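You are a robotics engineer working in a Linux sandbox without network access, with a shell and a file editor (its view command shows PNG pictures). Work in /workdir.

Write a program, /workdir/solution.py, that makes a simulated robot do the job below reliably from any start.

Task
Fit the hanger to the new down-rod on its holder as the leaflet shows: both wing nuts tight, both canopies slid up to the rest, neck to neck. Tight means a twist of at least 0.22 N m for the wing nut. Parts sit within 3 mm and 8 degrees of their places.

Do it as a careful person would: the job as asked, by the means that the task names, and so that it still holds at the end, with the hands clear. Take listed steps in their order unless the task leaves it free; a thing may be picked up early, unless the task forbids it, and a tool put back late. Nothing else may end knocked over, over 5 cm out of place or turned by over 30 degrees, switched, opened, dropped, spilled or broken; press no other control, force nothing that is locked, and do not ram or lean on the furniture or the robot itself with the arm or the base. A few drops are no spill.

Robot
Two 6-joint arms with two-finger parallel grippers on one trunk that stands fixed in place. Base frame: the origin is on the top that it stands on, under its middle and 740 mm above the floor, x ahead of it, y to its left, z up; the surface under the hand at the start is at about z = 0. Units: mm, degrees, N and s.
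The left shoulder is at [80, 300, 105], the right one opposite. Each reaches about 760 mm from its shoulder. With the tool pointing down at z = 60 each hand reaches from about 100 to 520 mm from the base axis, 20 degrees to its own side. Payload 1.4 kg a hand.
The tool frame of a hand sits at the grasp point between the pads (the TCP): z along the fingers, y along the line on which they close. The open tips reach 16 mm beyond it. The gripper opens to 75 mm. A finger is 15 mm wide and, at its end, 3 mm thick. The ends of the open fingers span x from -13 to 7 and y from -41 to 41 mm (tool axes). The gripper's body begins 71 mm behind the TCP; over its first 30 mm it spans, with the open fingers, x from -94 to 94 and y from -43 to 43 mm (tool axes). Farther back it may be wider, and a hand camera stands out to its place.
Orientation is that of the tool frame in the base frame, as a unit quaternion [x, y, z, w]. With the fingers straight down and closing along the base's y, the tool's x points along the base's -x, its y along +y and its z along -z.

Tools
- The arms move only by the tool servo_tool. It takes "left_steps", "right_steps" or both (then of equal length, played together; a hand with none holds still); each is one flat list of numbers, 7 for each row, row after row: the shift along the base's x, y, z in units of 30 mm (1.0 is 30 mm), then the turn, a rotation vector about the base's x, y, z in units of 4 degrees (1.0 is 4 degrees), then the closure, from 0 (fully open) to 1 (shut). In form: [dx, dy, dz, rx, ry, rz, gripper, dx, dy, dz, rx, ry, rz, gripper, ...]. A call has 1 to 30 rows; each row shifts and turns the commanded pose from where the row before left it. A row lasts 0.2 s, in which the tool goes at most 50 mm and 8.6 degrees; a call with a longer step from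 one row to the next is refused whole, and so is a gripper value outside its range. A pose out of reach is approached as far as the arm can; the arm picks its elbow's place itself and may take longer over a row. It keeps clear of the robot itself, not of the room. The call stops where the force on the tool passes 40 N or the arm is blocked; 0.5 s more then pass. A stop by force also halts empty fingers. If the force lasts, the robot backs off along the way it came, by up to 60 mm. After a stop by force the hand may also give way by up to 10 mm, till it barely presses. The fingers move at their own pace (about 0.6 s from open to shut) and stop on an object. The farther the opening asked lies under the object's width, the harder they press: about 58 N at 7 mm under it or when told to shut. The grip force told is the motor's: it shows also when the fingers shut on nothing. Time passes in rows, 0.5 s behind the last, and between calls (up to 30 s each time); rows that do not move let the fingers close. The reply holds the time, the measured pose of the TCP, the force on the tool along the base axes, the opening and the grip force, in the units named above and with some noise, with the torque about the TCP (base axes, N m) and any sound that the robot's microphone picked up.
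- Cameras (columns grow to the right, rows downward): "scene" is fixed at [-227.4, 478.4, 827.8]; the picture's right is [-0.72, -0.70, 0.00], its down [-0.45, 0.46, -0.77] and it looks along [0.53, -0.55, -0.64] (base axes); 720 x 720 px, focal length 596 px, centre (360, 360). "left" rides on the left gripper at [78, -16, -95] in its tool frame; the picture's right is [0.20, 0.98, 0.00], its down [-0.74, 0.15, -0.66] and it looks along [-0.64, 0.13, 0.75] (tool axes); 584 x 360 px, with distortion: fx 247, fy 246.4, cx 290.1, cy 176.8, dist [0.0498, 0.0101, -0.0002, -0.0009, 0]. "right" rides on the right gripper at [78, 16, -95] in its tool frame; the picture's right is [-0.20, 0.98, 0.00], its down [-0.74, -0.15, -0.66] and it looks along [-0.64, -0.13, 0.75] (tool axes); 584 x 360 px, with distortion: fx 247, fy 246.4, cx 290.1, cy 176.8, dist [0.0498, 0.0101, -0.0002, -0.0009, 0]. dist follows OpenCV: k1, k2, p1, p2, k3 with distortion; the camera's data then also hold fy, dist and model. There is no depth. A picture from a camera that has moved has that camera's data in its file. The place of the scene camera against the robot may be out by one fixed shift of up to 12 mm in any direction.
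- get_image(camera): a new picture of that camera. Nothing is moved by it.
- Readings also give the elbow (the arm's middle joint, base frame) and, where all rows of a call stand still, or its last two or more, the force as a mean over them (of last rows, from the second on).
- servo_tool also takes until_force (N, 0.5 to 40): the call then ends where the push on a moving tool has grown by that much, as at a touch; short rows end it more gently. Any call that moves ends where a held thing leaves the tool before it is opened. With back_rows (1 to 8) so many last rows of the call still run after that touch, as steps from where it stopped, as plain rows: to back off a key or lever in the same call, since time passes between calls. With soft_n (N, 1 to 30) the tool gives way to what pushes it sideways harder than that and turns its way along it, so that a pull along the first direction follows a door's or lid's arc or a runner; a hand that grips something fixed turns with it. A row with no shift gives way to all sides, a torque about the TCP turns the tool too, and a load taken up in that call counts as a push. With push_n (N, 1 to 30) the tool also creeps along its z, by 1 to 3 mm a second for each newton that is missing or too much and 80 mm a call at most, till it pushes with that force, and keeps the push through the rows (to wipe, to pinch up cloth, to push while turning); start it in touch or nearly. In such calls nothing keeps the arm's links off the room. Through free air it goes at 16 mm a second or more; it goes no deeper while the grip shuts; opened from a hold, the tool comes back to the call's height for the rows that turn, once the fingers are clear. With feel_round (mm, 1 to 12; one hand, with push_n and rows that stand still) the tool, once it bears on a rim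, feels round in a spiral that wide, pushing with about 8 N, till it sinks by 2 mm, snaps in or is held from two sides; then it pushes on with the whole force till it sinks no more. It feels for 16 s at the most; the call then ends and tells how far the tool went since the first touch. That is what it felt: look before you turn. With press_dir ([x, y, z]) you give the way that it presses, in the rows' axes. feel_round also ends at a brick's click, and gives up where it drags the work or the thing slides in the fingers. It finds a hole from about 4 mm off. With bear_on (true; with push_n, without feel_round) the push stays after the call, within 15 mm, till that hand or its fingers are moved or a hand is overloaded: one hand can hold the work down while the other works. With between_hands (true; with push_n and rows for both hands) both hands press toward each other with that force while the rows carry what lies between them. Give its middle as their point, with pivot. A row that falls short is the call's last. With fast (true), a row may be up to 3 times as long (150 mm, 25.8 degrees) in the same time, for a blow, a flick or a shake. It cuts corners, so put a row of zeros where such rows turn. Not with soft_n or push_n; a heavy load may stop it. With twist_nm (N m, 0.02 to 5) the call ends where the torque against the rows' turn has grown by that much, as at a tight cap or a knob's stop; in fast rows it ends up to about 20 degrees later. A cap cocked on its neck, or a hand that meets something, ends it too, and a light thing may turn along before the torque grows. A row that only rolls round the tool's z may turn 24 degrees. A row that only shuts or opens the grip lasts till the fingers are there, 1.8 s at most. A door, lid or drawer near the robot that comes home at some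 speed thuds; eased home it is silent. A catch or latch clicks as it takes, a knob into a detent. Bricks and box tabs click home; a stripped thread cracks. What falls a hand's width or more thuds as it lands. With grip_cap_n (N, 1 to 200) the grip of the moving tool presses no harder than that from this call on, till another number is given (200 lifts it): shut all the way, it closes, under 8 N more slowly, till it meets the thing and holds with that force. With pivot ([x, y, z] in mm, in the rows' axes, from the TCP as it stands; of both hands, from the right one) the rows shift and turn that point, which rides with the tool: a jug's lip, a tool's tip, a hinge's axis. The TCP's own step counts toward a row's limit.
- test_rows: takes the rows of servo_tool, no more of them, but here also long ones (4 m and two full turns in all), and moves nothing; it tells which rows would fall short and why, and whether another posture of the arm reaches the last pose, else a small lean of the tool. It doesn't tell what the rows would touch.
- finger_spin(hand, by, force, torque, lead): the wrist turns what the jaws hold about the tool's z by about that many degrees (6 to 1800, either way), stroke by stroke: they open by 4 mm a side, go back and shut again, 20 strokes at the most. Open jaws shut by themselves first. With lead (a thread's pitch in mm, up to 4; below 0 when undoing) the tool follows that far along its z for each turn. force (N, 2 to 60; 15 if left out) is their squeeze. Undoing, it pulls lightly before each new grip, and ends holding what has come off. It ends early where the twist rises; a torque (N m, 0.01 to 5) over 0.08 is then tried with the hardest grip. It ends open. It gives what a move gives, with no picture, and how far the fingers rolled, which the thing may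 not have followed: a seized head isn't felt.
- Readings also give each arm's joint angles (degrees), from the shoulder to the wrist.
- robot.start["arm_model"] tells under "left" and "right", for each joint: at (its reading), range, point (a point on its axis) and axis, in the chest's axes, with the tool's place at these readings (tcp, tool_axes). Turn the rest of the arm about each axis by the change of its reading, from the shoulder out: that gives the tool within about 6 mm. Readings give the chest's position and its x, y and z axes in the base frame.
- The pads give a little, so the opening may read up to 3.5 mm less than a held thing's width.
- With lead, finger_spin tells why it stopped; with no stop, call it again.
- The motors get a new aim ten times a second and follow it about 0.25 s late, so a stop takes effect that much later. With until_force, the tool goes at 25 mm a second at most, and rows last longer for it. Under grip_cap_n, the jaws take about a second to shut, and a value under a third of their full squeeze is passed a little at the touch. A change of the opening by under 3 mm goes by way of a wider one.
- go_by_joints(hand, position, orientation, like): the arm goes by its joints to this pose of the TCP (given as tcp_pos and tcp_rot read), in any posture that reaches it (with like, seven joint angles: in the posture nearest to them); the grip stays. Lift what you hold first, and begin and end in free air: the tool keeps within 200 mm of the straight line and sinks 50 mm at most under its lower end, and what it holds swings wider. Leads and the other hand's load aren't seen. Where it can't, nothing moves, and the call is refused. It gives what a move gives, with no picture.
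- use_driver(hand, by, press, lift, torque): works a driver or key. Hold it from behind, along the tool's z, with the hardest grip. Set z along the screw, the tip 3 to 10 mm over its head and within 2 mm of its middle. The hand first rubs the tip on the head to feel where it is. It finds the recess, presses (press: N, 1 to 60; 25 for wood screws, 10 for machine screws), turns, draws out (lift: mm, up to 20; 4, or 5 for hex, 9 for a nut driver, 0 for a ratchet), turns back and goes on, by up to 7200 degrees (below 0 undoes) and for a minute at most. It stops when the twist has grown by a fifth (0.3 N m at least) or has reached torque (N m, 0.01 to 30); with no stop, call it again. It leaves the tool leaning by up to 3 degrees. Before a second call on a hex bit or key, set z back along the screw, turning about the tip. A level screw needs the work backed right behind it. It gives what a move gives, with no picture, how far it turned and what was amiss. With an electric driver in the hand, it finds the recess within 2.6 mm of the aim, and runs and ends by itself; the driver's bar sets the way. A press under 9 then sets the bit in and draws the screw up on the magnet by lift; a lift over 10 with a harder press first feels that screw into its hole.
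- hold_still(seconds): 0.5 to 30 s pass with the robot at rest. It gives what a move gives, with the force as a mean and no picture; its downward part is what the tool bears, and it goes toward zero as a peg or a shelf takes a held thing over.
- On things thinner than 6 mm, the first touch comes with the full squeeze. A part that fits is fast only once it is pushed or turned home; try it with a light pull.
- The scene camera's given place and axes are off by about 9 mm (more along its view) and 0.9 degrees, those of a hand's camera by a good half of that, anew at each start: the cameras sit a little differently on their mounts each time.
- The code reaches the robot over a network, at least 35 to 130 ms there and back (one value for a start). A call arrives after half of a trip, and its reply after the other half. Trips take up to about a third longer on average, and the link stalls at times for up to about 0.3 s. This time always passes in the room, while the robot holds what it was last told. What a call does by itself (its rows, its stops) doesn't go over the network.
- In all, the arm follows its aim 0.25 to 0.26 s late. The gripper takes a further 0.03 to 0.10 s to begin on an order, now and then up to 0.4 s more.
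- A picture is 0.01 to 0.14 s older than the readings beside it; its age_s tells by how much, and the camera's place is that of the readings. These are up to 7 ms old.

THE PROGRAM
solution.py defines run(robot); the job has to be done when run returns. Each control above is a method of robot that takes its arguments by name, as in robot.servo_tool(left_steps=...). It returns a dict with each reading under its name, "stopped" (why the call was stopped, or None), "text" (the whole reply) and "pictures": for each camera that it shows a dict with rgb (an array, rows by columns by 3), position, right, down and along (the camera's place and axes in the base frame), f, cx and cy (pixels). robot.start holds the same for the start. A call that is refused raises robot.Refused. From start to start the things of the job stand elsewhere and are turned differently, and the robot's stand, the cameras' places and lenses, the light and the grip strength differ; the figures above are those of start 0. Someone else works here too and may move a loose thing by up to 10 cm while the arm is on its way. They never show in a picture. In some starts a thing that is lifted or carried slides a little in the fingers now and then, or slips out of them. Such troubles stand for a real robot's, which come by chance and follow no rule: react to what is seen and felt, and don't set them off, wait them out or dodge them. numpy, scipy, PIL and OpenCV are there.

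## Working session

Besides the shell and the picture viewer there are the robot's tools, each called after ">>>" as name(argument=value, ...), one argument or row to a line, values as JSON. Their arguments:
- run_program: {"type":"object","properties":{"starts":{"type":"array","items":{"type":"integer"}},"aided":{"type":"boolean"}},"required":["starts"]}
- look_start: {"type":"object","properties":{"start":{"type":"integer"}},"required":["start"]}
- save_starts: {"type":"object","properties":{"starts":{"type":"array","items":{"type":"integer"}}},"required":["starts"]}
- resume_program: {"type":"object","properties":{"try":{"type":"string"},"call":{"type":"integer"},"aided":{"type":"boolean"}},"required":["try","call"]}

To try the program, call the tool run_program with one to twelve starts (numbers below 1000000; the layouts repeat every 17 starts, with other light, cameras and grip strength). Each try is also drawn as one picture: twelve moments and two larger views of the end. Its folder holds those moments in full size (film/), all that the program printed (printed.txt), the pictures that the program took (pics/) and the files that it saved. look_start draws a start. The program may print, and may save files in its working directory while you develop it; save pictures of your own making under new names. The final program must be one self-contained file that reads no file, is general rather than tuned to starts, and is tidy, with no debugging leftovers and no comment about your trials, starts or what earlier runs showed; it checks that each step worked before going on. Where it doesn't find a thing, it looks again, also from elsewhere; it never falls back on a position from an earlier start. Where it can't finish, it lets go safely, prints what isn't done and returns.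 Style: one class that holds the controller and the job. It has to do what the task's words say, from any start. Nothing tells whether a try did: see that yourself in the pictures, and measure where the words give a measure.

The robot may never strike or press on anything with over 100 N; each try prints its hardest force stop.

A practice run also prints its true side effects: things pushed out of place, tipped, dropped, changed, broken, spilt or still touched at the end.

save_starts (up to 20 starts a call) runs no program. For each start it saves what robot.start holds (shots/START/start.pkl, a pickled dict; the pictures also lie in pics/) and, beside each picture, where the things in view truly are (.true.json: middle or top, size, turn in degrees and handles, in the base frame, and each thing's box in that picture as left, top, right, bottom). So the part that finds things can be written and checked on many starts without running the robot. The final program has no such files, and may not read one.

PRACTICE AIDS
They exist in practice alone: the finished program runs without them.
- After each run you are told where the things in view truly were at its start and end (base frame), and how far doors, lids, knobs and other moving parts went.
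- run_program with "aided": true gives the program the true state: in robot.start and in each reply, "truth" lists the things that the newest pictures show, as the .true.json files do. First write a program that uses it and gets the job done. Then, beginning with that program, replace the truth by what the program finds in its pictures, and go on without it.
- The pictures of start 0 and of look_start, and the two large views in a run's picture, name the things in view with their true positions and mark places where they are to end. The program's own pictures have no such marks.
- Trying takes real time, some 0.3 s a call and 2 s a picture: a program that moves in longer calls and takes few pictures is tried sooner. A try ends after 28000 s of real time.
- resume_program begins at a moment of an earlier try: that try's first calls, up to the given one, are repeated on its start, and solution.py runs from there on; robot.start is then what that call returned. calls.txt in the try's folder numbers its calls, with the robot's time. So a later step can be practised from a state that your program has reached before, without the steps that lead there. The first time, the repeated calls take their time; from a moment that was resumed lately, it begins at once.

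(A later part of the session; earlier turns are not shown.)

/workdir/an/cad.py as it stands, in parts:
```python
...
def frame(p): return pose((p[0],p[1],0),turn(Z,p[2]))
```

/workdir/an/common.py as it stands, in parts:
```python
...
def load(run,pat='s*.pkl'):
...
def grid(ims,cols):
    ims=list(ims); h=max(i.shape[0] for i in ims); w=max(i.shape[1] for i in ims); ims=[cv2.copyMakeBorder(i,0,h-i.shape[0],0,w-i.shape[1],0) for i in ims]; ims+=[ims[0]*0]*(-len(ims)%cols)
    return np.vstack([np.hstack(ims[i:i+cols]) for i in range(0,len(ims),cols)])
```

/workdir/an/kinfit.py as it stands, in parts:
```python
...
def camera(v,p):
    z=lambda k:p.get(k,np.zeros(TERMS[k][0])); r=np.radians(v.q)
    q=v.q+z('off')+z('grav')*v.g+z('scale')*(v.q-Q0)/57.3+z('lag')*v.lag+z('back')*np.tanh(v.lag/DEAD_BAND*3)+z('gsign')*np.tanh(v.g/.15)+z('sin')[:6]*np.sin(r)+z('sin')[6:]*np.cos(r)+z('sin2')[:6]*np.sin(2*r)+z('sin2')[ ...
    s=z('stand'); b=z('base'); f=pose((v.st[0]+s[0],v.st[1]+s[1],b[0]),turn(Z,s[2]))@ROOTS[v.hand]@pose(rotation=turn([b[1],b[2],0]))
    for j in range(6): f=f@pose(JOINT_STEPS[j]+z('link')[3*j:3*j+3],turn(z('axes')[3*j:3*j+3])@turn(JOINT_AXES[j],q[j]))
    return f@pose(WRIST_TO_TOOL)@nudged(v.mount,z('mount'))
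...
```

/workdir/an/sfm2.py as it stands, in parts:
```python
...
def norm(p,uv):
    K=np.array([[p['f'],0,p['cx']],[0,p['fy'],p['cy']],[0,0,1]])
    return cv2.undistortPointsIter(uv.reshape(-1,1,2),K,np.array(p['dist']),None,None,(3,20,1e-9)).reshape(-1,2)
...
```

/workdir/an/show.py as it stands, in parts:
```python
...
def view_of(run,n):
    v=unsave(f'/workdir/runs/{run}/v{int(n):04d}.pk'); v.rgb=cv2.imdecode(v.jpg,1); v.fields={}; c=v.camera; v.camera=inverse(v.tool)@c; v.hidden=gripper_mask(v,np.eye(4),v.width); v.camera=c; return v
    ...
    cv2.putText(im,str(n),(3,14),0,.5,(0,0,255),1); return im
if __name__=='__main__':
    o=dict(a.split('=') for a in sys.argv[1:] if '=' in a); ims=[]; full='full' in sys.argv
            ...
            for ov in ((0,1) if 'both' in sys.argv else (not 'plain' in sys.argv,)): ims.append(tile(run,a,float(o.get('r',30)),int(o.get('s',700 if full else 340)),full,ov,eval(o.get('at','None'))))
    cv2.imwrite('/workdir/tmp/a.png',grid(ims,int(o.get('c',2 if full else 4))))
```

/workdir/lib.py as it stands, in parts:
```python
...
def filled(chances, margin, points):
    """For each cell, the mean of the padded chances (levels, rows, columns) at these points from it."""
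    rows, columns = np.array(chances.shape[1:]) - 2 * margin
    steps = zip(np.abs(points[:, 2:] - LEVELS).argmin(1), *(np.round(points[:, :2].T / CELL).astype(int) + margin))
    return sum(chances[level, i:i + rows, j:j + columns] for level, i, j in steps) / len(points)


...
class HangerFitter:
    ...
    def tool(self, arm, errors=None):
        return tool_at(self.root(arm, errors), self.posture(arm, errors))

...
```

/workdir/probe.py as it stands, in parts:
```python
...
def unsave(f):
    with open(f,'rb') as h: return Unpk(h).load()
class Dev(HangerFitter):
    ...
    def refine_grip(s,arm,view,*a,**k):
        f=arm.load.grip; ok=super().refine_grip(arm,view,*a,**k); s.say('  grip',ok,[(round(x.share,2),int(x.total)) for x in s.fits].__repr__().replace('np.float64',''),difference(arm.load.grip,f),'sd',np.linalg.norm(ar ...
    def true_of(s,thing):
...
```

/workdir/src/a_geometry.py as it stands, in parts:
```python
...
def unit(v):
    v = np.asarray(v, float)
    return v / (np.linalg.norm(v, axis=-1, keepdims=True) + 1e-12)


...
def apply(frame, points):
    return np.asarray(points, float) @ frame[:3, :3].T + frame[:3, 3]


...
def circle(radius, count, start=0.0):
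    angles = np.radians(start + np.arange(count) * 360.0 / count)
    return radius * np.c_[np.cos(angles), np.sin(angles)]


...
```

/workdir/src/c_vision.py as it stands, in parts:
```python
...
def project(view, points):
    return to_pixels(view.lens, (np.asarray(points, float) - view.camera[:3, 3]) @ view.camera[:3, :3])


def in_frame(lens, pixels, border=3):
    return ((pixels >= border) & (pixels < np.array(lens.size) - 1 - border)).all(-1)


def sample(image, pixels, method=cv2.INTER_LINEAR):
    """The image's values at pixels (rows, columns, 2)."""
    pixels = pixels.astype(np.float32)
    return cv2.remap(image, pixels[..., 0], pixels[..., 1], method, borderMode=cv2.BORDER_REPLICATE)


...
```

```bash
cd /workdir; python - <<'E'
import json
T=json.load(open('runs/024_start866/truth.json'))
for t in [t for t in T if 'rod' in t['name']][:1]+[t for t in T if 'rod' in t['name']][3:6]: print(t)
E
grep -n "def rod_mesh" -A22 src/b_models.py | cut -d- -f2-; grep -n "^def locate" -A14 src/c*.py | cut -d- -f3-;  grep -n "^def fit(" -A40 src/c*.py | cut -d- -f3-; sort -k4 -n tmp/t64a.txt tmp/t64b.txt | awk 'NR<14 || NR%6==0'
```

```text
{'name': 'new down-rod', 'centre': [175.0, -161.0, 11.0], 'size': [300.0, 19.0, 19.0], 'yaw': -19.0, 'tilt': 1, 'foot_top_z': [0.0, 22.0]}
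{'name': 'new down-rod', 'centre': [178.0, -30.0, 30.0], 'size': [300.0, 19.0, 19.0], 'yaw': -120.0, 'tilt': 4, 'foot_top_z': [18.0, 42.0]}
{'name': 'new down-rod', 'centre': [178.0, -29.0, 10.0], 'size': [300.0, 19.0, 19.0], 'yaw': -120.0, 'tilt': 4, 'foot_top_z': [-1.0, 21.0]}
{'name': 'new down-rod', 'centre': [175.0, -27.0, 9.0], 'size': [300.0, 19.0, 19.0], 'yaw': -120.0, 'tilt': 22, 'foot_top_z': [-3.0, 22.0]}
195:def rod_mesh():
    radius, meshes = 9.35, []
    for x in (-ROD_HOLE, ROD_HOLE):
        flat = circle(4.25, 14)
        rim = np.c_[flat + [x, 0], np.sqrt(radius ** 2 - flat[:, 1] ** 2) + 0.05]
        hole = loft([rim, rim * 0 + [x, 0, radius + 0.3]], OTHER)
        hole.edges = np.stack([rim, np.roll(rim, -1, 0)], 1)
        out, inward = unit(hole.edges.mean(1) * [0, 1, 1]), unit([x, 0, radius] - hole.edges.mean(1))
        hole.sides = np.stack([unit(out + 0.35 * inward), unit(out - 0.35 * inward)], 1)
        meshes += [hole, placed(hole, pose(rotation=turn(X, 180)))]
    return joined(placed(tube(radius, 8.4, -150.2, 150.2, BROWN), pose(rotation=turn(Y, 90))), *meshes)


DOME = [(13.7, -8.4), (27.6, -2), (35.2, 6.1), (39.35, 17.2), (40, 21)]
CANOPY_PROFILE = np.array([(10.4, -26), (13.7, -26), *DOME, (40, 25.5), (38.35, 25.5),
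                           *[(radius - 1.6, z + 1) for radius, z in DOME[:0:-1]],
                           (10.4, -6.9), (10.4, -26), (13.7, -26)])
TILTS = np.arange(-37.5, 60.1, 7.5)


def pad_point(tilt, depth):
    """The point of the pad that lies depth above the finger's lowest point, with the camera tilted down by tilt."""
    aside, _, down = turn(Y, -tilt)
src/c_vision.py:309:def locate(views, kind, frame, spread, around, drift=0.0):
    """Fit a part in the views; where its pose is too loosely known for that, search first."""
    loose = np.linalg.norm(spread[:3], 2) + np.radians(np.linalg.norm(spread[3:], 2)) * min(kind.radius, 50) / 2
    loose *= views[0].lens.focal[0] / np.linalg.norm(frame[:3, 3] - views[0].camera[:3, 3])
    errors = None
    if loose > 2.5:
        lines = [outline(view, kind.mesh, frame, around, spacing=2 + kind.radius / 20) for view in views]
        blurs = (4, 2, 1, 1) if loose > 12 else (2, 1, 1)
        errors = search(views, lines, frame, spread, blurs, int(np.clip(60 * loose, 300, 1200)))
    return fit(views, kind.mesh, frame, spread, (3, 2, 2), around, errors, 2 + kind.radius / 60, drift=drift)


def fit_bench(view, mesh, frame, spread, around):
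    """Fit the bench in a hand's view; the more loosely its pose is known, the wider the search that goes before."""
    line, fits = outline(view, mesh, frame, spacing=8, border=-30), []
src/c_vision.py:253:def fit(views, mesh, frame, spread, reaches=(4, 2, 2), around=None, errors=None, spacing=3.0, keep=None, drift=0.0):
    """Bring the mesh's outline onto the edges in the views, near the frame within the spread.

    Each view's camera may stand off its given place by about drift.
    """
    own = spread.shape[1]
    errors = np.r_[np.zeros(own) if errors is None else errors, np.zeros(3 * len(views))]
    firmness, support, total = np.eye(len(errors)), 0.0, 0
    for reach in reaches:
        current, found = nudged(frame, spread @ errors[:own]), []
        for k, view in enumerate(views):
            drifts = drift * np.eye(3, len(errors), own + 3 * k)
            view = Record(**{**vars(view), "camera": shifted(view.camera, -drifts @ errors)})
            line = outline(view, mesh[k] if isinstance(mesh, list) else mesh, current, around, spacing)
            if line is not None and keep is not None:
                line = subset(line, keep(line)) if keep(line).any() else None
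            if line is not None:
                slopes = edge_jacobian(view, line, apply(current, line.points), current[:3, 3])
                slopes = slopes @ spread @ np.eye(own, len(errors)) + slopes[:, :3] @ drifts
                found.append((slopes, *find_edges(view, line, reach), line.weight))
        if not found:
            break
        slopes, offsets, clarity, room = (np.concatenate(column) for column in zip(*found))
        step = np.zeros(len(errors))
        for tolerance in np.maximum(reach * np.array([0.7, 0.5, 0.35, 0.25, 0.25]), 0.7):
            weights = room * clarity / (1 + ((offsets - slopes @ step) / tolerance) ** 2) ** 2 * spacing / 3
            firmness = np.eye(len(errors)) + (slopes.T * weights) @ slopes
            step = np.linalg.solve(firmness, slopes.T @ (weights * offsets) - errors)
        errors = errors + step
        support, total = (room * clarity * (np.abs(offsets - slopes @ step) < 0.9)).sum(), room.sum()
    errors, doubt = errors[:own], np.linalg.inv(firmness)[:own, :own]
    return Record(frame=nudged(frame, spread @ errors), errors=errors, doubt=doubt, support=support, total=total,
                  share=support / max(total, 1), spread=spread @ np.linalg.cholesky(doubt))


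def widened(spread, *more):
    """The spread of the sum of independent errors, with six columns at most."""
    axes, sizes, _ = np.linalg.svd(np.hstack([spread, *more]), full_matrices=False)
    return (axes * sizes)[:, sizes > 1e-3]


110 8 0 0.4 412 [17.68 58.15 14.19] 1.4
694 14 0 0.41 403 [49.87 40.66 15.62] 0.8
688 8 0 0.43 402 [14.4  35.39 13.82] -0.7
516 6 0 0.51 391 [ 7.92 14.58  3.12] 0.4
686 6 0 0.51 405 [10.47  4.98 -0.23] -0.3
107 5 0 0.52 421 [13.57 14.43  0.78] 0.7
300 11 0 0.52 493 [  2.62 -23.36  17.39] -0.4
348 8 0 0.52 553 [-5.93  4.5   3.88] -0.4
114 12 0 0.53 352 [ -0.69  -5.92 -13.28] 0.9
301 12 0 0.53 359 [ -8.2  -18.74  28.43] -0.8
104 2 0 0.54 280 [0.04 5.44 9.35] 0.7
694 14 1 0.55 543 [39.52 25.89 31.08] 0.1
118 16 0 0.56 590 [18.84 -9.39 -0.49] -0.6
235 14 0 0.58 532 [21.48 -5.04 19.09] -0.3
341 1 0 0.62 598 [-14.32  -2.25   6.51] -0.1
344 4 0 0.64 588 [ 9.14 -5.55 12.65] 0.0
112 10 0 0.66 557 [-21.5   -1.17  -2.23] -0.8
519 9 0 0.69 638 [ -1.39 -18.8  -14.59] -0.1
515 5 0 0.71 811 [-4.52  8.78 30.92] 0.5
353 13 0 0.74 739 [-10.14 -32.25   8.19] -0.2
111 9 0 0.78 846 [ 7.77 12.13 11.73] 0.6
109 7 0 0.84 908 [-25.19  14.48  -5.33] 0.4
```

```bash
cd /workdir; python - <<'E'
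import json,glob
for f in sorted(glob.glob('runs/02[2-4]*/truth.json')):
    T=[t for t in json.load(open(f)) if 'rod' in t['name']]
    print(f[5:17],' '.join('%d@%d'%(t['tilt'],t['centre'][2]) for t in T[:16]))
E
grep -h "PLAN rod" runs/02[34]*/log.txt | awk '{print $6,$7,$8}' | tr '\n' ';'
```

```text
022_start511 0@9 0@9 0@38 0@105 0@91 0@84 0@81 0@78 0@75 0@77 0@74 0@69 1@62 1@56 0@53 0@53
022_start512 0@9 0@34 1@108 2@95 2@95 2@87 1@101 2@94 2@85 1@79 2@76 2@71 2@65 2@60 2@56 0@53
022_start513 0@9 1@9 0@32 1@102 1@89 1@81 1@78 1@75 1@69 1@66 1@60 1@54 0@53 2@53 0@53
022_start515 0@9 0@33 1@106 3@90 3@83 4@79 4@94 3@89 2@85 2@97 2@93 3@82 2@80 2@75 2@68 2@67
022_start516 0@9
022_start517 0@9 0@34 0@35 0@105 0@91 0@85 1@80 1@76 0@71 0@67 0@62 0@57 0@53 0@53 0@53 1@53
022_start519 0@9 0@9 1@33 2@113 2@105 2@89 2@84 2@81 5@74 8@66 11@60 12@57 12@59 12@57 12@57 12@57
022_start520 0@9 0@9 0@35 0@105 0@90 0@85 0@82 0@76 0@72 0@67 0@61 1@58 0@53 0@53 0@53 0@53
022_start522 1@12 0@35 0@108 1@90 1@83 2@79 2@76 2@71 2@66 2@61 2@58 2@61 2@57 2@53 0@53 0@53
022_start523 0@9 0@9 4@30 1@106 1@88 1@83 1@81 1@74 1@71 0@70 0@75 1@67 1@61 1@55 0@53 0@53
022_start525 1@12 1@12 1@36 2@108 1@94 1@87 1@85 1@79 1@75 2@68 1@65 1@59 1@56 0@53 1@53 0@53
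022_start526 1@11 1@36 2@110 2@91 2@86 2@83 3@79 4@77 6@71 6@70 6@76 6@72 4@76 5@74 5@79 4@72
023_start680 0@9 0@35 1@107 1@92 1@84 1@81 1@75 1@69 1@66 1@60 1@55 1@53 0@53 0@53 0@53 0@53
023_start682 0@9 0@33 1@110 2@94 1@86 2@85 1@79 1@75 1@69 1@65 1@60 1@55 0@53 0@53 0@53 0@53
023_start683 0@9 1@32 2@99 1@88 3@79 5@75 5@90 2@87 3@80 5@74 5@89 2@86 3@78 5@85 1@87 1@83
023_start684 0@9 0@9 0@34 2@106 3@94 3@88 4@86 4@83 3@77 2@71 2@67 2@71 2@65 2@59 2@55 0@53
023_start686 0@9 52@10 52@33 11@104 11@87 12@81 12@78 12@92 13@88 13@83 12@98 13@88 13@83 13@95 14@84 14@78
023_start687 2@9 2@34 4@102 2@91 2@86 2@83 2@79 2@72 2@68 2@63 2@58 2@54 0@53 1@53 0@53 0@53
023_start688 0@9 0@33 1@105 1@88 1@85 1@99 1@90 2@84 2@83 2@97 1@88 1@83 1@80 1@77 1@72 1@64
023_start689 0@9 0@35 1@106 0@91 0@84 0@83 0@77 0@71 0@65 0@62 0@56 0@53 0@53 0@53 0@53 0@54
023_start690 2@9 2@34 1@105 1@92 2@84 2@82 1@76 2@71 6@60 7@56 6@54 3@53 0@53 0@53 0@53 4@54
023_start691 0@9 0@9 0@35 2@108 1@90 1@85 1@84 1@77 1@74 1@68 1@64 1@58 1@55 0@53 0@53 0@53
023_start694 0@9 0@9 0@34 1@105 0@90 1@83 4@76 4@90 1@89 1@84 2@81 3@79 4@92 2@86 2@82 2@81
023_start696 1@11 1@36 1@36 2@108 1@91 2@86 2@84 1@75 1@70 1@64 1@59 1@57 0@53 0@53 0@53 0@53
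024_start851 0@9 1@9 1@35 0@108 1@92 1@84 1@81 1@78 1@73 1@67 1@62 1@55 1@54 0@53 1@53 0@53
024_start852 2@9 3@33 1@105 3@89 3@81 3@79 3@72 3@69 4@63 3@59 4@54 0@53 0@53 0@53
024_start853 0@9
024_start854 0@9 1@34 1@105 1@90 1@90 1@85 1@97 1@85 1@100 1@91 1@85 1@83 1@77 1@71 1@66 1@61
024_start855 0@9 0@34 1@105 1@91 0@83 1@78 1@75 1@71 1@67 1@63 1@58 0@53 0@53 2@53 6@53 0@53
024_start856 0@9 1@9 1@33 1@58 1@28 0@9 39@10 43@10 43@37 41@100 41@88 42@79 43@75 43@86 43@85 44@77
024_start859 0@9 1@9 1@34 1@35 1@106 1@92 1@83 1@83 2@98 0@92 4@77 4@88 1@89 3@80 3@77 1@73
024_start862 1@12 1@12 1@36 3@103 1@91 1@84 1@81 0@77 0@70 0@67 0@62 0@57 22@53 18@53 2@53 3@54
024_start863 0@9 0@36 0@107 0@91 1@86 1@85 1@78 1@73 1@67 1@62 1@56 0@53 0@53 0@53 0@53
024_start864 0@9 1@9 1@35 0@107 0@89 1@83 1@80 1@75 1@70 1@65 1@59 1@56 0@53 0@53 0@53
024_start865 1@12 1@35 2@108 2@95 2@89 2@85 2@81 2@75 2@71 2@65 2@61 2@58 0@53 0@53 1@53
024_start866 1@11 1@36 1@36 4@30 4@10 22@9 23@9 23@35 22@105 22@88 22@82 22@80 22@77 23@62 24@57 23@57
right 0.36 33.5;right 0.38 33.5;left 3.98 33.5;left 4.68 33.5;left 3.96 33.5;left 5.85 33.5;left 4.91 33.5;right 6.17 33.5;right 0.14 33.5;left 1.68 33.5;left 1.19 33.5;right 0.11 33.5;right 1.78 33.5;left 2.36 33.5;right 5.05 33.5;left 0.46 33.5;right 0.11 33.5;left 2.88 33.5;left 1.74 33.5;right 4.05 0.0;left 3.94 33.5;right 4.16 0.0;left 4.41 33.5;right 4.16 0.0;left 4.16 33.5;right 4.15 0.0;left 3.99 33.5;left 1.43 33.5;left 1.46 33.5;right 8.55 33.5;left 0.9 33.5;right 0.85 33.5;left 1.29 33.5;left 1.65 33.5;left 2.04 33.5;right 1.1 33.5;right 0.79 0.0;left 1.7 33.5;
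```

```bash
cd /workdir; grep -n "^def sample" -A10 src/*.py | cut -d- -f3-; grep -n "^def gripper_mask" -A14 src/*.py | cut -d- -f3-; grep -n "^def carried" -A4 src/*.py | cut -d- -f3-; grep -n "^def seen_from" -A5 src/*.py | cut -d- -f3-;  grep -n "^def about_pinch" -A6 src/*.py | cut -d- -f3-; grep -n "^def is_pinched" -A10 src/*.py | cut -d- -f3-; cd an; cat > t66.py <<'E'
from show import *
def unrolled(view, frame, end, reach):
    along = end * ROD_HOLE + np.arange(-reach - 14, reach + 14.1, 0.5)
    normals = np.c_[np.zeros(144), circle(1, 144)]
    points = apply(frame, along[:, None, None] * X + 9.35 * normals)
    facing = (unit(view.camera[:3, 3] - points) * (normals @ frame[:3, :3].T)).sum(2)
    pixels = project(view, points)
    seen = (facing > 0.2) & in_frame(view.lens, pixels, 2) & (np.abs(along) < 148.5)[:, None]
    seen &= sample(view.hidden, pixels, cv2.INTER_NEAREST) == 0
    colours = np.log(sample(view.rgb.astype(np.float32), pixels) + 10)
    usual = np.ma.median(np.ma.array(colours, mask=np.repeat(~seen[..., None], 3, 2)), 0).filled(0)
    return colours,usual,seen,facing
if __name__=='__main__':
  ims=[]
  for run in sys.argv[1:]:
    run=glob.glob(f'/workdir/runs/*_start{run}')[-1].split('/')[-1]; k=0
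    for f in sorted(glob.glob(f'/workdir/runs/{run}/v0[1-4]*.pk')):
        v=unsave(f)
        if v.load and v.load.thing.kind is ROD and abs(v.load.thing.frame[0,3])<15:
            v=view_of(run,v.n); fr=v.tool@v.load.grip; end=np.sign(fr[1,0])
            c,u,s,fa=unrolled(v,fr,end,6); im=(np.clip(np.exp(c)*1.8,0,255)*s[...,None]).astype(np.uint8)[...,::-1]
            d=(np.clip(np.linalg.norm(c-u,axis=2)*s*150,0,255)).astype(np.uint8)
            a=np.hstack([im,np.dstack([d]*3)]); a=cv2.resize(a,None,fx=1.5,fy=1.5); cv2.putText(a,f'{run[-3:]} {v.n}',(3,14),0,.5,(0,0,255),1); ims.append(a); k+=1
            if k==1: break
  cv2.imwrite('/workdir/tmp/a.png',grid(ims,3))
E
python t66.py 856 866 686 851 852 854 855 859 862 863 864 865 680 682 683 684 687 688 689 690 691 694 696 519 526 515 512
```

```text
src/c_vision.py:43:def sample(image, pixels, method=cv2.INTER_LINEAR):
    """The image's values at pixels (rows, columns, 2)."""
    pixels = pixels.astype(np.float32)
    return cv2.remap(image, pixels[..., 0], pixels[..., 1], method, borderMode=cv2.BORDER_REPLICATE)


def cast(scene, rays):
    """For rays (x, y, 1) from the origin of the scene's frame: the depth of the first face and its index."""
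    facing = np.einsum("ij,ij->i", scene.normals, scene.quads[:, 0])
    flat = scene.quads[..., :2] / np.maximum(scene.quads[..., 2:], 1e-3)
    low, high = rays[:, :2].min(0), rays[:, :2].max(0)
src/b_models.py:80:def gripper_mask(view, tool, width):
    """Where the gripper covers its own camera's picture."""
    mask = np.zeros(view.rgb.shape[:2], np.uint8)
    roots = [box(-60, 8, *sorted((side * width / 2, side * (width / 2 + 27))), -68, -47) for side in (-1, 1)]
    for quad in project(view, apply(tool, joined(finger_mesh(width), *roots).quads)):
        cv2.fillConvexPoly(mask, np.round(quad.clip(-2000, 2000) * 8).astype(np.int32), 1, shift=3)
    mask[int(project(view, apply(tool, [[-5, -40, -60], [-5, 40, -60]]))[:, 1].min()) - 12:] = 1
    return cv2.dilate(mask, cv2.getStructuringElement(cv2.MORPH_ELLIPSE, (5, 5)))


def finger_balls():
    """Balls (x, y from the jaw's plane, z, radius) over one finger."""
    balls = []
    for z in (TIP, 13, 10, 6, 2, -3, -9, -16, -24, -33, -44, -56, -64):
        front, back, inner, outer = (np.interp(z, PAD[:, 0], column) for column in PAD.T[1:])
src/d_planning.py:8:def carried(frames, balls):
    """The middles of balls that ride with frames: (frames, balls, 3)."""
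    return balls[:, :3] @ frames[:, :3, :3].transpose(0, 2, 1) + frames[:, None, :3, 3]


src/c_vision.py:299:def seen_from(frame, spread):
    """A spread given in the frame's axes, in the outer axes."""
    return np.r_[frame[:3, :3] @ spread[:3], frame[:3, :3] @ spread[3:]]


def about_pinch(grip, spread):
src/c_vision.py:304:def about_pinch(grip, spread):
    """A spread of shifts and of turns about the fingertips, for a part at this pose in the tool's frame."""
    return np.r_[spread[:3] + np.cross(np.radians(spread[3:].T), grip[:3, 3] - 11 * Z).T, spread[3:]]


def locate(views, kind, frame, spread, around, drift=0.0):
    """Fit a part in the views; where its pose is too loosely known for that, search first."""
src/d_planning.py:203:def is_pinched(kind, grip, width):
    """Whether both pads still cover a part at this pose in the tool's frame."""
    x, y, z = apply(grip, kind.surface).T
    covered = (z < TIP + 3) & (z > -15) & (x < PAD[-1, 1] + 2) & (x > np.interp(z, PAD[:, 0], PAD[:, 2]) - 2)
    return all((covered & (np.abs(y - side * width / 2) < 3)).any() for side in (-1, 1))
```

View /workdir/tmp/a.png

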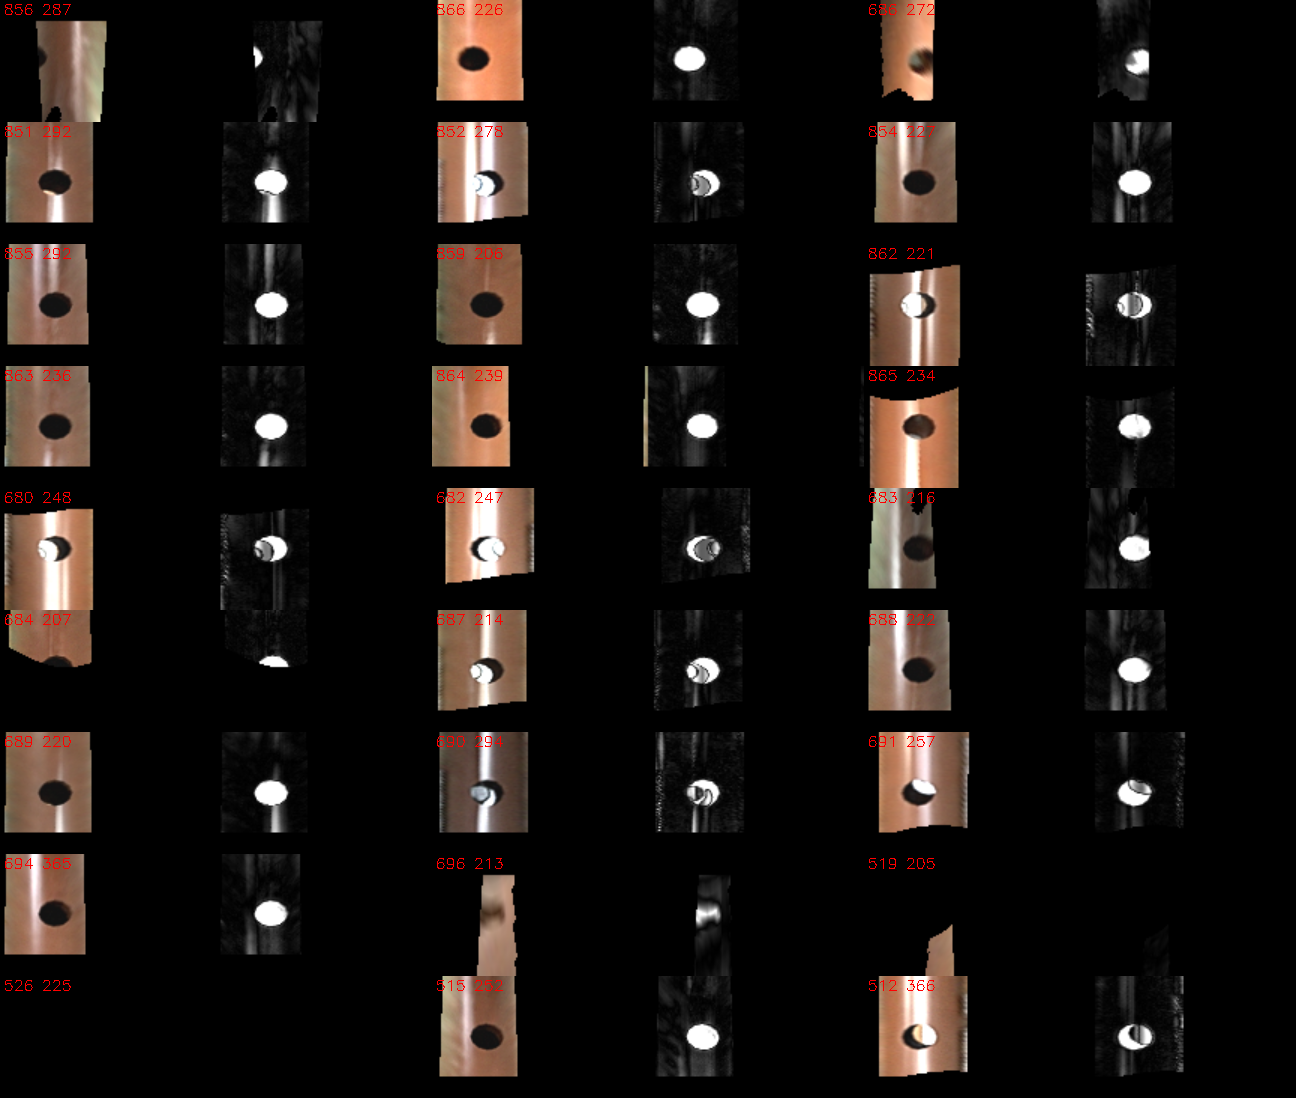

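```bash
cd /workdir/an; cat > t67.py <<'E'
from show import *
def hole_scores(view, frame, end, reach):
    """How well one of the rod's holes shows in a view, for shifts along the rod by half millimetres and rolls."""
    along = end * ROD_HOLE + np.arange(-reach - 14, reach + 14.1, 0.5)
    normals = np.c_[np.zeros(180), -np.sin(np.radians(ROLLS)), np.cos(np.radians(ROLLS))]
    points = apply(frame, along[:, None, None] * X + 9.35 * normals)
    facing = (unit(view.camera[:3, 3] - points) * (normals @ frame[:3, :3].T)).sum(2)
    pixels = project(view, points)
    seen = (facing > 0.2) & in_frame(view.lens, pixels, 2) & (np.abs(along) < 148.5 + reach)[:, None]
    seen &= sample(view.hidden, pixels, cv2.INTER_NEAREST) == 0
    colours = np.ma.array(np.log(sample(view.rgb, pixels) + 10.0), mask=np.dstack([~seen] * 3))
    odd = np.linalg.norm((colours - np.ma.median(colours, 0)).filled(0), axis=2)
    marks = (np.minimum(odd / 0.8, 1) - 0.5) * 2 * seen * np.minimum(2 * facing, 1)
    disc = np.hypot(np.arange(-4.5, 4.6, 0.5)[:, None], 9.35 * np.sin(np.radians(np.arange(-28, 29, 2)))) < 4.25
    return ndimage.correlate(marks, disc / disc.sum(), mode="wrap")[28:-28]
from scipy import ndimage
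ROLLS=np.arange(-90,270,2)
if __name__=='__main__':
  for run in sys.argv[1:]:
    run=glob.glob(f'/workdir/runs/*_start{run}')[-1].split('/')[-1]; k=0; out=[]
    for f in sorted(glob.glob(f'/workdir/runs/{run}/v0[1-4]*.pk')):
        v=unsave(f)
        if v.load and v.load.thing.kind is ROD:
            v=view_of(run,v.n); fr=v.tool@v.load.grip
            s=sum(hole_scores(v,fr,e,6) for e in (-1,1)); s=np.maximum(s[:,:90],s[:,90:]); i,j=np.unravel_index(s.argmax(),s.shape)
            out.append(f'{ROLLS[j]:3d}/{i/2-6:4.1f}/{s.max():.2f}'); k+=1
            if k==6: break
    print(run[-3:],'  '.join(out))
E
python t67.py 856 866 686 851 852 854 855 859 862 863 864 865 680 682 683 684 687 688 689 690 691 694 696 519 526 515 512; head -20 ../src/a_geometry.py
```

```text
856 -90/-6.0/0.00  -90/-6.0/0.00  -40/-0.5/0.09  -40/-1.0/0.09  -40/-1.0/0.09  -66/-6.0/0.00
866 -90/-6.0/0.00  -90/-6.0/0.00  -22/-0.5/0.87  -22/-0.5/0.94  -22/-0.5/0.94  -22/-0.5/0.94
686 -16/ 6.0/0.68   10/ 0.5/0.48   10/ 0.5/0.44   10/ 0.5/0.48   10/ 0.0/0.52   10/ 0.0/0.49
851   0/ 0.0/0.95    0/ 0.0/0.96    0/ 0.0/0.95    0/ 0.0/0.95   22/-6.0/0.77
852   2/ 0.0/0.70    2/ 0.0/0.80    4/ 0.0/0.74    2/ 0.0/0.90   20/-1.5/0.91
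854   0/ 0.0/0.96    0/ 0.0/0.97    0/ 0.0/0.98    0/ 0.0/0.97    0/ 0.0/0.98    0/ 0.0/0.98
855   0/ 0.0/0.97    2/ 0.0/0.97    0/ 0.0/0.98    0/ 0.5/0.96   10/ 6.0/0.66
859   0/ 0.0/0.99    0/ 0.0/1.00    0/ 0.0/1.00    0/ 0.0/0.99    0/ 0.0/1.00    0/ 0.0/1.00
862   0/ 0.0/0.47    0/ 0.0/0.86    0/ 0.0/0.81    0/ 0.0/0.82   22/ 1.0/0.90
863   0/ 0.0/0.97    0/ 0.0/0.98    0/ 0.0/0.98    0/ 0.0/0.98   32/-6.0/0.47
864   0/ 0.0/0.90   -2/ 0.0/0.88    0/ 0.0/0.89    0/ 0.0/0.89    2/-1.5/0.83
865   0/ 0.0/0.94    0/ 0.0/0.96    0/ 0.0/0.97    0/ 0.0/0.96   20/-4.0/0.75
680   2/ 0.0/0.54    0/ 0.0/0.82    0/ 0.0/0.77    0/ 0.0/0.88   26/-1.0/0.94
682   0/ 0.0/0.74    0/ 0.0/0.69    0/ 0.0/0.59    0/ 0.0/0.77  -18/-0.5/0.80
683   2/-1.0/0.69    0/ 0.0/0.65    0/ 0.5/0.65    2/-1.5/0.13    4/-1.5/0.11    2/-1.5/0.11
684   4/-2.0/0.37    4/-1.0/0.36    4/-1.0/0.35    4/-1.0/0.35    4/-1.5/0.55   56/-2.0/0.27
687   2/ 0.0/0.56    0/ 0.0/0.90    0/ 0.0/0.84    0/ 0.0/0.88   24/-3.0/0.96
688   0/ 0.0/0.96    0/ 0.0/0.94    0/ 0.0/0.96    0/ 0.0/0.97    0/ 0.0/0.97    0/ 0.0/0.97
689   0/ 0.0/0.98    0/ 0.0/0.98    0/ 0.0/0.98    0/ 0.0/0.98   34/-6.0/0.78
690   2/ 0.0/0.61    2/ 0.0/0.72    0/ 0.0/0.67    0/ 0.0/0.85   10/-2.0/0.88
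691  -2/ 0.0/0.75    0/ 0.0/0.90    0/ 0.0/0.85    0/ 0.0/0.92  -20/ 2.5/0.88
694   0/ 0.0/0.98    0/-0.5/0.98    0/ 0.0/0.98    0/ 0.0/0.93    2/-0.5/0.93    0/ 0.0/0.93
696  -2/-1.0/0.20    2/-0.5/0.21    6/ 2.5/0.19   -4/-1.0/0.19    2/-6.0/0.23
519 -90/-6.0/0.00  -90/-6.0/0.00  -90/-6.0/0.00  -90/-6.0/0.00  -90/-6.0/0.00  -90/-6.0/0.00
526 -90/-6.0/0.00  -90/-6.0/0.00  -90/-6.0/0.00  -90/-6.0/0.00  -90/-6.0/0.00  -90/-6.0/0.00
515   0/ 0.0/0.96    0/ 0.0/0.97    0/ 0.0/0.97    0/ 0.0/0.94    0/ 0.0/0.96    0/ 0.0/0.95
512   0/ 0.0/0.84    0/ 0.0/0.74    0/ 0.0/0.63    0/ 0.5/0.73    0/ 0.0/0.62    0/ 0.0/0.87
"""Fit the hanger to the new down-rod on its holder, as the leaflet shows.

The bench and the parts are known as meshes, whose edges are fitted to the pictures. Fits of the bench correct each
arm's readings; fits of a part give its pose where it lies and where it is held. The leaflet's steps are taken in their
order, each checked by sight, and the wing nuts by the twist at the wrist.
"""
import os

os.environ.setdefault("OPENBLAS_NUM_THREADS", "1")

from contextlib import suppress
from itertools import islice
from types import SimpleNamespace as Record

import cv2
import numpy as np
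from scipy.spatial import cKDTree
from scipy.spatial.transform import Rotation

cv2.setNumThreads(1)
```

```bash
cd /workdir/an; cat t62.py; grep -n "^def kind_of" -A22 ../src/b_models.py | cut -d- -f2-; grep -n "^STEPS" -B22 -A22 ../src/b_models.py | cut -d- -f2- | cut -c1-150
```

```text
from plantest import *
for k in map(int,sys.argv[1:]):
    s=fitter(k); t0=time.time()
    for n,st in enumerate(STEPS[:4]):
        c=[t for t in s.things if t.kind is st.kind and not s.is_fitted(t)]; s.fitted[n]=c[0]; c[0].frame=st.targets[0].frames[0]
    rod=[t for t in s.things if t.kind is ROD]; targets=STEPS[4].targets
    (thing,grasps,solids),=s.options(rod)
    d=s.best_plan(thing,grasps,targets,solids)
    def info(p):
        T=p.goal@p.hold; return f'{p.arm.name[0]} c{p.cost:.1f} hole{apply(inverse(T),np.array([[0,-64,62.]]))[0].round()} tilt{angle_between(T[:3,2],-Z):.0f} J{joints_for(s.root(p.arm),T).round()}'
    line=f'{k} rod at {thing.frame[:3,3].round()} yaw{heading(thing.frame[:3,0]):.0f} direct '+(info(d) if d else 'none')
    if not d or d.cost>2.5:
        st=s.staging_plan(thing,grasps,targets,solids,d.cost-1 if d else np.inf)
        if st:
            thing.frame=nearest_rest(ROD,st.goal); (thing,grasps,solids),=s.options(rod); d2=s.best_plan(thing,grasps,targets,solids)
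            line+=f'\n     staged {st.arm.name[0]} c{st.cost:.1f} at {st.goal[:3,3].round()} yaw{heading(st.goal[:3,0]):.0f} then '+info(d2)
        else: line+='\n     no staging'
    print(line,round(time.time()-t0),flush=True)
256:def kind_of(name, mass, mesh, solids, balls, pinches, turns, flips, rests, spare=(), holds=(), slack=9, force=200,
            contrast=1.0, tilt=35.0, fuss=7.0):
    """turns and flips give the part's symmetry; rests are its tilts about x and y when it lies on a flat top.

    Spare pinches serve only to fetch it out of an awkward place. A grasp that leans by tilt costs 1, and where
    a plan costs more than fuss the part is first laid down in a better place.
    """
    rotations = [turn(Z, angle) @ turn(X, flip)
                 for angle in np.arange(turns) * 360 / turns for flip in (0, 180)[:1 + flips]]
    corners = np.unique(mesh.quads.reshape(-1, 3).round(2), axis=0)
    rests = [turn([*angles, 0]) for angles in rests]
    return Record(name=name, mass=mass, mesh=mesh, solids=np.concatenate(solids), balls=np.array(balls, float),
                  corners=corners, surface=surface_points(mesh, 3000), radius=np.linalg.norm(corners, axis=1).max(),
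                  pinches=np.reshape(pinches, (-1, 8)), all_pinches=np.array([*pinches, *spare], float),
                  holds=list(holds), slack=slack, force=force, contrast=contrast, tilt=tilt, fuss=fuss,
                  turns=turns, flips=flips, symmetries=np.array([pose(rotation=rotation) for rotation in rotations]),
                  rests=[pose((0, 0, -(corners @ rest[2]).min()), rest) for rest in rests])


def thing_of(kind, frame, spread):
    """A part as it is known to lie, with what has been done to it."""
    return Record(kind=kind, frame=frame, spread=spread, staged=False, replans=0, pushes=0, hanging=False, plan=None)



def over_bolts(bolts, bottom, height, aside=0.0):
    marks = np.array([(0, -PITCH * bolt, bottom) for bolt in bolts])
    return target_of([pose(marks.mean(0) + (0, aside, height / 2), turn(Z, 90))], BOLT_TOP - bottom, marks, bolts)


def on_thread(bolt, sweep):
    frames = [pose((0, -PITCH * bolt, NUT_HEIGHT), turn(Z, yaw)) for yaw in range(0, 180, 15)]
    bottom = NUT_HEIGHT - 8.7
    return target_of(frames, BOLT_TOP - bottom, [(0, -PITCH * bolt, bottom)], (bolt,), sweep=sweep, care=0.3)


def on_rod(rim_first, home=True):
    """A canopy's place on the rod: home, or only so far on that it hangs safely."""
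    middle = (REST_END - 25.6 - 52 * (not rim_first)) if home else ROD_END + (38 if rim_first else 8)
    mouth = middle + (-6.9 if rim_first else 26)
    frame = pose((0, middle, ROD_HEIGHT), turn(X, -90 if rim_first else 90))
    return target_of([frame], mouth - ROD_END, [(0, mouth, ROD_HEIGHT)], way=Y,
                     approach=45 if rim_first else 18, care=0.5)


378:STEPS = [Record(name=name, kind=kind, targets=targets) for name, kind, targets in (
    ("the outer bolt", BOLT, [in_pocket(0)]),
    ("the inner bolt", BOLT, [in_pocket(1)]),
    ("the lower strap", STRAP, [over_bolts((0, 1), HOLDER_TOP, 3)]),
    ("the bush", BUSH, [over_bolts((0,), 43, 18.6)]),
    ("the rod", ROD, [over_bolts((1,), 43, 19, -ROD_HOLE)]),
    ("the reel", REEL, [over_bolts((0,), 43, 18)]),
    ("the upper strap", STRAP, [over_bolts((0, 1), 62, 3)]),
    ("the outer washer", WASHER, [over_bolts((0,), 65.3, 2)]),
    ("the inner washer", WASHER, [over_bolts((1,), 65.3, 2)]),
    ("the inner wing nut", NUT, [on_thread(1, sweep) for sweep in (150, 120, 105)]),
    ("the outer wing nut", NUT, [on_thread(0, sweep) for sweep in (150, 120, 105)]),
    ("the first canopy", CANOPY, [on_rod(True), on_rod(True, home=False)]),
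    ("the second canopy", CANOPY, [on_rod(False), on_rod(False, home=False)]))]
```

```bash
cd /workdir; cp -r src src_024; for r in 851 852 854 855 859 862 863 864 865; do echo "== $r"; grep "TROUBLE\|no look\|TESTPUSH\|PLAN push\|END" runs/024_start$r/log.txt | head -7 | cut -c1-110; done; grep -h "^stopped\|stopped in\|fell short\|out of reach" runs/024_start*/texts.txt | grep -v "torque\|twist" | sed 's/[0-9.]\+/N/g' | cut -c1-140 | sort | uniq -c | sort -rn | head; python - <<'E'
import json
print([t['centre'] for t in json.load(open('/workdir/runs/024_start859/truth.json')) if 'leaflet' in t['name']])
E
```

```text
== 851
#767 t1534 c292 TROUBLE Trouble the hand was stopped
#855 t1681 c317 PLAN push right 2.53 3.0 40.2
#879 t1722 c320 TESTPUSH
#879 t1722 c320 PLAN push right 1.78 27.0 1.91
#895 t1758 c322 END
== 852
#206 t442 c95 TROUBLE Missing bush
#367 t727 c148 TROUBLE Missing washer
#669 t1368 c323 TROUBLE Missing wing nut
#981 t1961 c436 END
== 854
#359 t644 c122 TROUBLE Missing washer
#841 t1512 c201 END
== 855
#215 t455 c100 TROUBLE Trouble the arm was stopped on its way
#261 t556 c122 TROUBLE Trouble there is no room for the hand
#267 t567 c123 TROUBLE Trouble the hand was stopped
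#766 t1458 c199 TROUBLE Missing wing nut
#908 t1872 c370 TROUBLE Trouble no way was found to take the wing nut
#1060 t2308 c526 TROUBLE Trouble no way was found to take the wing nut
#1060 t2308 c530 TROUBLE Trouble no way was found to take the wing nut
== 859
#237 t432 c88 TROUBLE Missing reel
#791 t1491 c192 TESTPUSH
#791 t1491 c192 PLAN push right 1.15 27.0 1.32
#808 t1528 c194 END
== 862
#147 t336 c82 TROUBLE Missing bolt
#247 t514 c98 TROUBLE Trouble the arm was stopped on its way
#717 t1266 c191 TROUBLE Trouble the wing nut does not go onto its place
#737 t1358 c310 TROUBLE Trouble the hand was stopped
#746 t1375 c313 TROUBLE Missing wing nut
#776 t1468 c384 TROUBLE Trouble the hand was stopped
#812 t1569 c452 TROUBLE Missing wing nut
== 863
#307 t574 c126 TROUBLE Missing washer
#327 t613 c136 TROUBLE Missing washer
#800 t1495 c225 PLAN push right 3.52 3.0 2.96
#815 t1521 c227 TESTPUSH
#815 t1521 c228 PLAN push right 3.53 3.0 1.79
#831 t1555 c230 END
== 864
#314 t592 c122 TROUBLE Trouble the washer has slipped
#803 t1482 c214 END
== 865
#124 t293 c78 TROUBLE Missing bolt
#407 t789 c155 TROUBLE Missing washer
#925 t1753 c251 TESTPUSH
#925 t1753 c252 PLAN push right 0.94 3.0 2.09
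#939 t1773 c254 END
      5 stopped in row N (left hand): the held thing left the tool; the commanded pose is now the measured one
      4 stopped in row N (right hand): the held thing left the tool; the commanded pose is now the measured one
      2 right hand out of reach, approached as far as the arm can: row N (row N: the arm can't take that pose from this posture; short by N mm and N
      1 right hand out of reach, approached as far as the arm can: row N (row N: the arm would meet the robot's body; short by N mm and N degrees)
[[606.0, 150.0, 214.0], [606.0, 165.0, 214.0]]
```

```bash
cd /workdir; f(){ awk -v a=$2 -v b=$3 '{n=substr($1,2)+0} n>=a && n<=b' runs/024_start$1/log.txt | grep -v "look \|refine bolt T" | sed 's/sd \[[^]]*\]//; s/np.float64//g; s/  */ /g' | cut -c1-150 | head -${4:-14}; echo; }; f 851 750 790 22; grep -A1 "^#767 " runs/024_start851/texts.txt | cut -c1-300; grep "out of reach" runs/024_start85[15]/texts.txt | cut -c1-260; f 855 203 270 26
```

```text
#750 t1490 c279 twist 86.24 0.4 12.9 5.19
#751 t1491 c279 twist 83.16 0.43 12.9 5.53
#752 t1492 c279 twist 80.09 0.41 13.0 5.53
#754 t1495 c279 CHECKPOINT the first canopy rss 367
#754 t1495 c289 PLAN canopy right 1.73 0.0 False 3.0 [0. 0. 1.] [-280. -360. 26.07] 0
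#757 t1517 c290 refine canopy True 0.91 198 [-0.1 0.35 0.52 -0.02 -0.03 -0.09] [-243.56 -509.06 27.09] T(-243 -509 26) E(-0.6 -0.1 1.1)
#759 t1519 c290 refine canopy True 0.88 234 [-0.06 -0.03 0.23 -0.04 -0.01 0.04] [-243.48 -509.26 27.18] T(-243 -509 26) E(-0.5 -0.3 1.2)
#764 t1525 c291 grip True [((0.86), 241)] [ 1.78 -5.74 3.94 7.32 -0.29 0.05] T(-238 -509 49) E(-1.4 -1.5 1.2)
#766 t1531 c292 grip True [((0.75), 256)] [ 0.01 -0.68 0.82 1.47 0.21 0.05] T(-277 -359 44) E(-0.5 -0.6 1.0)
#767 t1534 c292 TROUBLE Trouble the hand was stopped
#767 t1534 c292 CHECKPOINT the first canopy rss 367
#769 t1535 c292 grip True [((0.75), 258)] [-0.12 -0.13 0.34 0.36 0.02 0.01] T(-276 -357 32) E(-0.7 -1.2 1.2)
#770 t1537 c293 PLAN aside canopy 0.0 False [-280. -360. 26.07] [ 0. -0.84 0.55]
#772 t1542 c293 grip True [((0.69), 257)] [ 0.03 -0.25 0.26 0.53 0.17 0.03] T(-276 -359 41) E(-1.1 -0.9 1.5)
#776 t1548 c294 refine canopy True 0.7 166 [-2.38 2.72 0.56 1.28 -0.58 -5.29] [-282.3 -357.42 26.3 ] T(-282 -356 26) E(-0.3 -1.4 0.3)
#776 t1548 c301 PLAN canopy right 3.63 0.0 False 3.0 [0. 0. 1.] [-100. -620. 26.07] 0
#778 t1560 c301 refine canopy True 0.81 278 [ 0.19 0.13 0.5 0.2 -0.11 1.04] [-160.69 -557.72 26.86] T(-160 -557 26) E(-0.7 -0.7 0.9)
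#780 t1562 c301 refine canopy True 0.78 369 [-0.01 0.07 0.08 0.03 -0.08 -0.14] [-160.67 -557.83 26.9 ] T(-160 -557 26) E(-0.7 -0.8 0.9)
#785 t1568 c302 grip True [((0.87), 394)] [ 2.88 -5.41 2.26 6.35 -0.45 -1.68] T(-161 -559 48) E(-0.8 -0.7 0.5)
#787 t1573 c303 grip True [((0.74), 407)] [ 0.08 -0.2 0.19 0.48 0.12 -0.11] T(-101 -618 44) E(0.2 -1.1 0.7)

#767 servo_tool {'right_steps': 9}
time_s: 1533.7
runs/024_start851/texts.txt:right hand out of reach, approached as far as the arm can: row 7 (row 7: the arm would meet the robot's body; short by 3.0 mm and 0.0 degrees)
#203 t424 c92 refine bush True 0.86 51 [-0.17 0.22 -0.03 0.14 0.45 -0. ] [-0.03 0.47 52.29] T(0 1 53) E(-0.0 -0.5 -0.7)
#203 t424 c92 seated? -0.01 0.27 0.46
#203 t424 c92 refine bolt False 0.0 0 [0. 0. 0. 0. 0. 0.] [ -0.06 -63.99 55.49] T(0 -64 56) E(-0.1 0.0 -0.5)
#203 t424 c92 CHECKPOINT the rod rss 314
#203 t424 c99 PLAN canopy right 1.22 0.0 False 3.0 [0. 0. 1.] [-260. -80. 26.07] 0
#207 t444 c99 refine canopy True 0.81 178 [-0.07 0.06 0.47 0.05 0. 0.16] [ -11.47 -264.43 26.78] T(-12 -264 26) E(0.5 -0.4 0.8)
#209 t446 c100 refine canopy True 0.84 231 [-0.07 -0.12 0.14 0.03 0.05 -0.03] [ -11.57 -264.4 26.97] T(-12 -264 26) E(0.4 -0.4 1.0)
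#214 t452 c100 grip True [((0.87), 240)] [ 1.18 -4.04 2.72 2.88 0.54 0.39] T(-15 -265 48) E(-0.4 0.5 2.2)
#215 t455 c100 TROUBLE Trouble the arm was stopped on its way
#215 t455 c100 CHECKPOINT the rod rss 314
#217 t456 c102 grip False [((0.13), 249), ((0.17), 296), ((0.12), 279)] [0. 0. 0. 0. 0. 0.] T(-16 -260 26) E(-54.7 87.3 79.3)
#233 t491 c110 found canopy [ -15.43 -259.76 26.39] 0.89 False
#233 t491 c111 PLAN reel left 0.8 0.0 False 40.0 [0. 0. 1.] [-240. -180. 8.6] 0
#237 t507 c112 refine reel True 0.83 170 [-0.14 -0.02 0.1 -0.41 0.05 0.52] [ -12.76 -122.16 16.67] T(-13 -122 17) E(0.2 -0.2 -0.3)
#239 t510 c112 refine reel True 0.82 179 [-0.16 -0.12 -0.06 -0.15 0.06 -0.18] [ -12.77 -122.09 16.63] T(-13 -122 17) E(0.2 -0.1 -0.4)
#244 t516 c112 grip True [((0.85), 130)] [-0.39 0.13 0.18 -0.02 -0.13 -0. ] T(-14 -121 44) E(0.3 -0.1 -0.4)
#246 t520 c113 grip True [((0.84), 132)] [ 0.07 -0.03 -0.09 -0.07 0.22 -0.01] T(-242 -180 28) E(-0.4 -0.8 -1.1)
#250 t526 c113 refine reel True 0.86 162 [ 0.61 0.55 0.28 -0.77 0.04 0. ] [-239.39 -179.47 8.72] T(-239 -179 9) E(-0.4 -0.5 -0.3)
#250 t526 c113 CHECKPOINT the rod rss 314
#250 t526 c120 PLAN canopy right 4.0 0.0 False 27.0 [0. 0. 1.] [ -60. -540. 26.07] 0
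#254 t546 c121 refine canopy True 0.7 174 [0.04 0.03 0.35 0.03 0.11 0.72] [ -15.4 -259.74 26.67] T(-16 -260 26) E(0.6 0.3 0.7)
#256 t549 c121 refine canopy True 0.7 168 [-0.24 0.13 0.28 0.04 0.08 -0.05] [ -15.67 -259.79 26.81] T(-16 -260 26) E(0.3 0.2 0.8)
#261 t556 c122 grip True [((0.27), 169), ((0.7), 243)] [ 6.47 -0.55 12.93 0.45 21.65 1.14] T(-11 -258 40) E(2.8 -0.5 0.4)
#261 t556 c122 TROUBLE Trouble there is no room for the hand
#261 t556 c122 CHECKPOINT the rod rss 314
#263 t558 c122 grip True [((0.72), 251)] [-0.01 0.07 0.05 -0.16 0.07 -0.22] T(-11 -258 40) E(3.0 -0.5 0.5)
```

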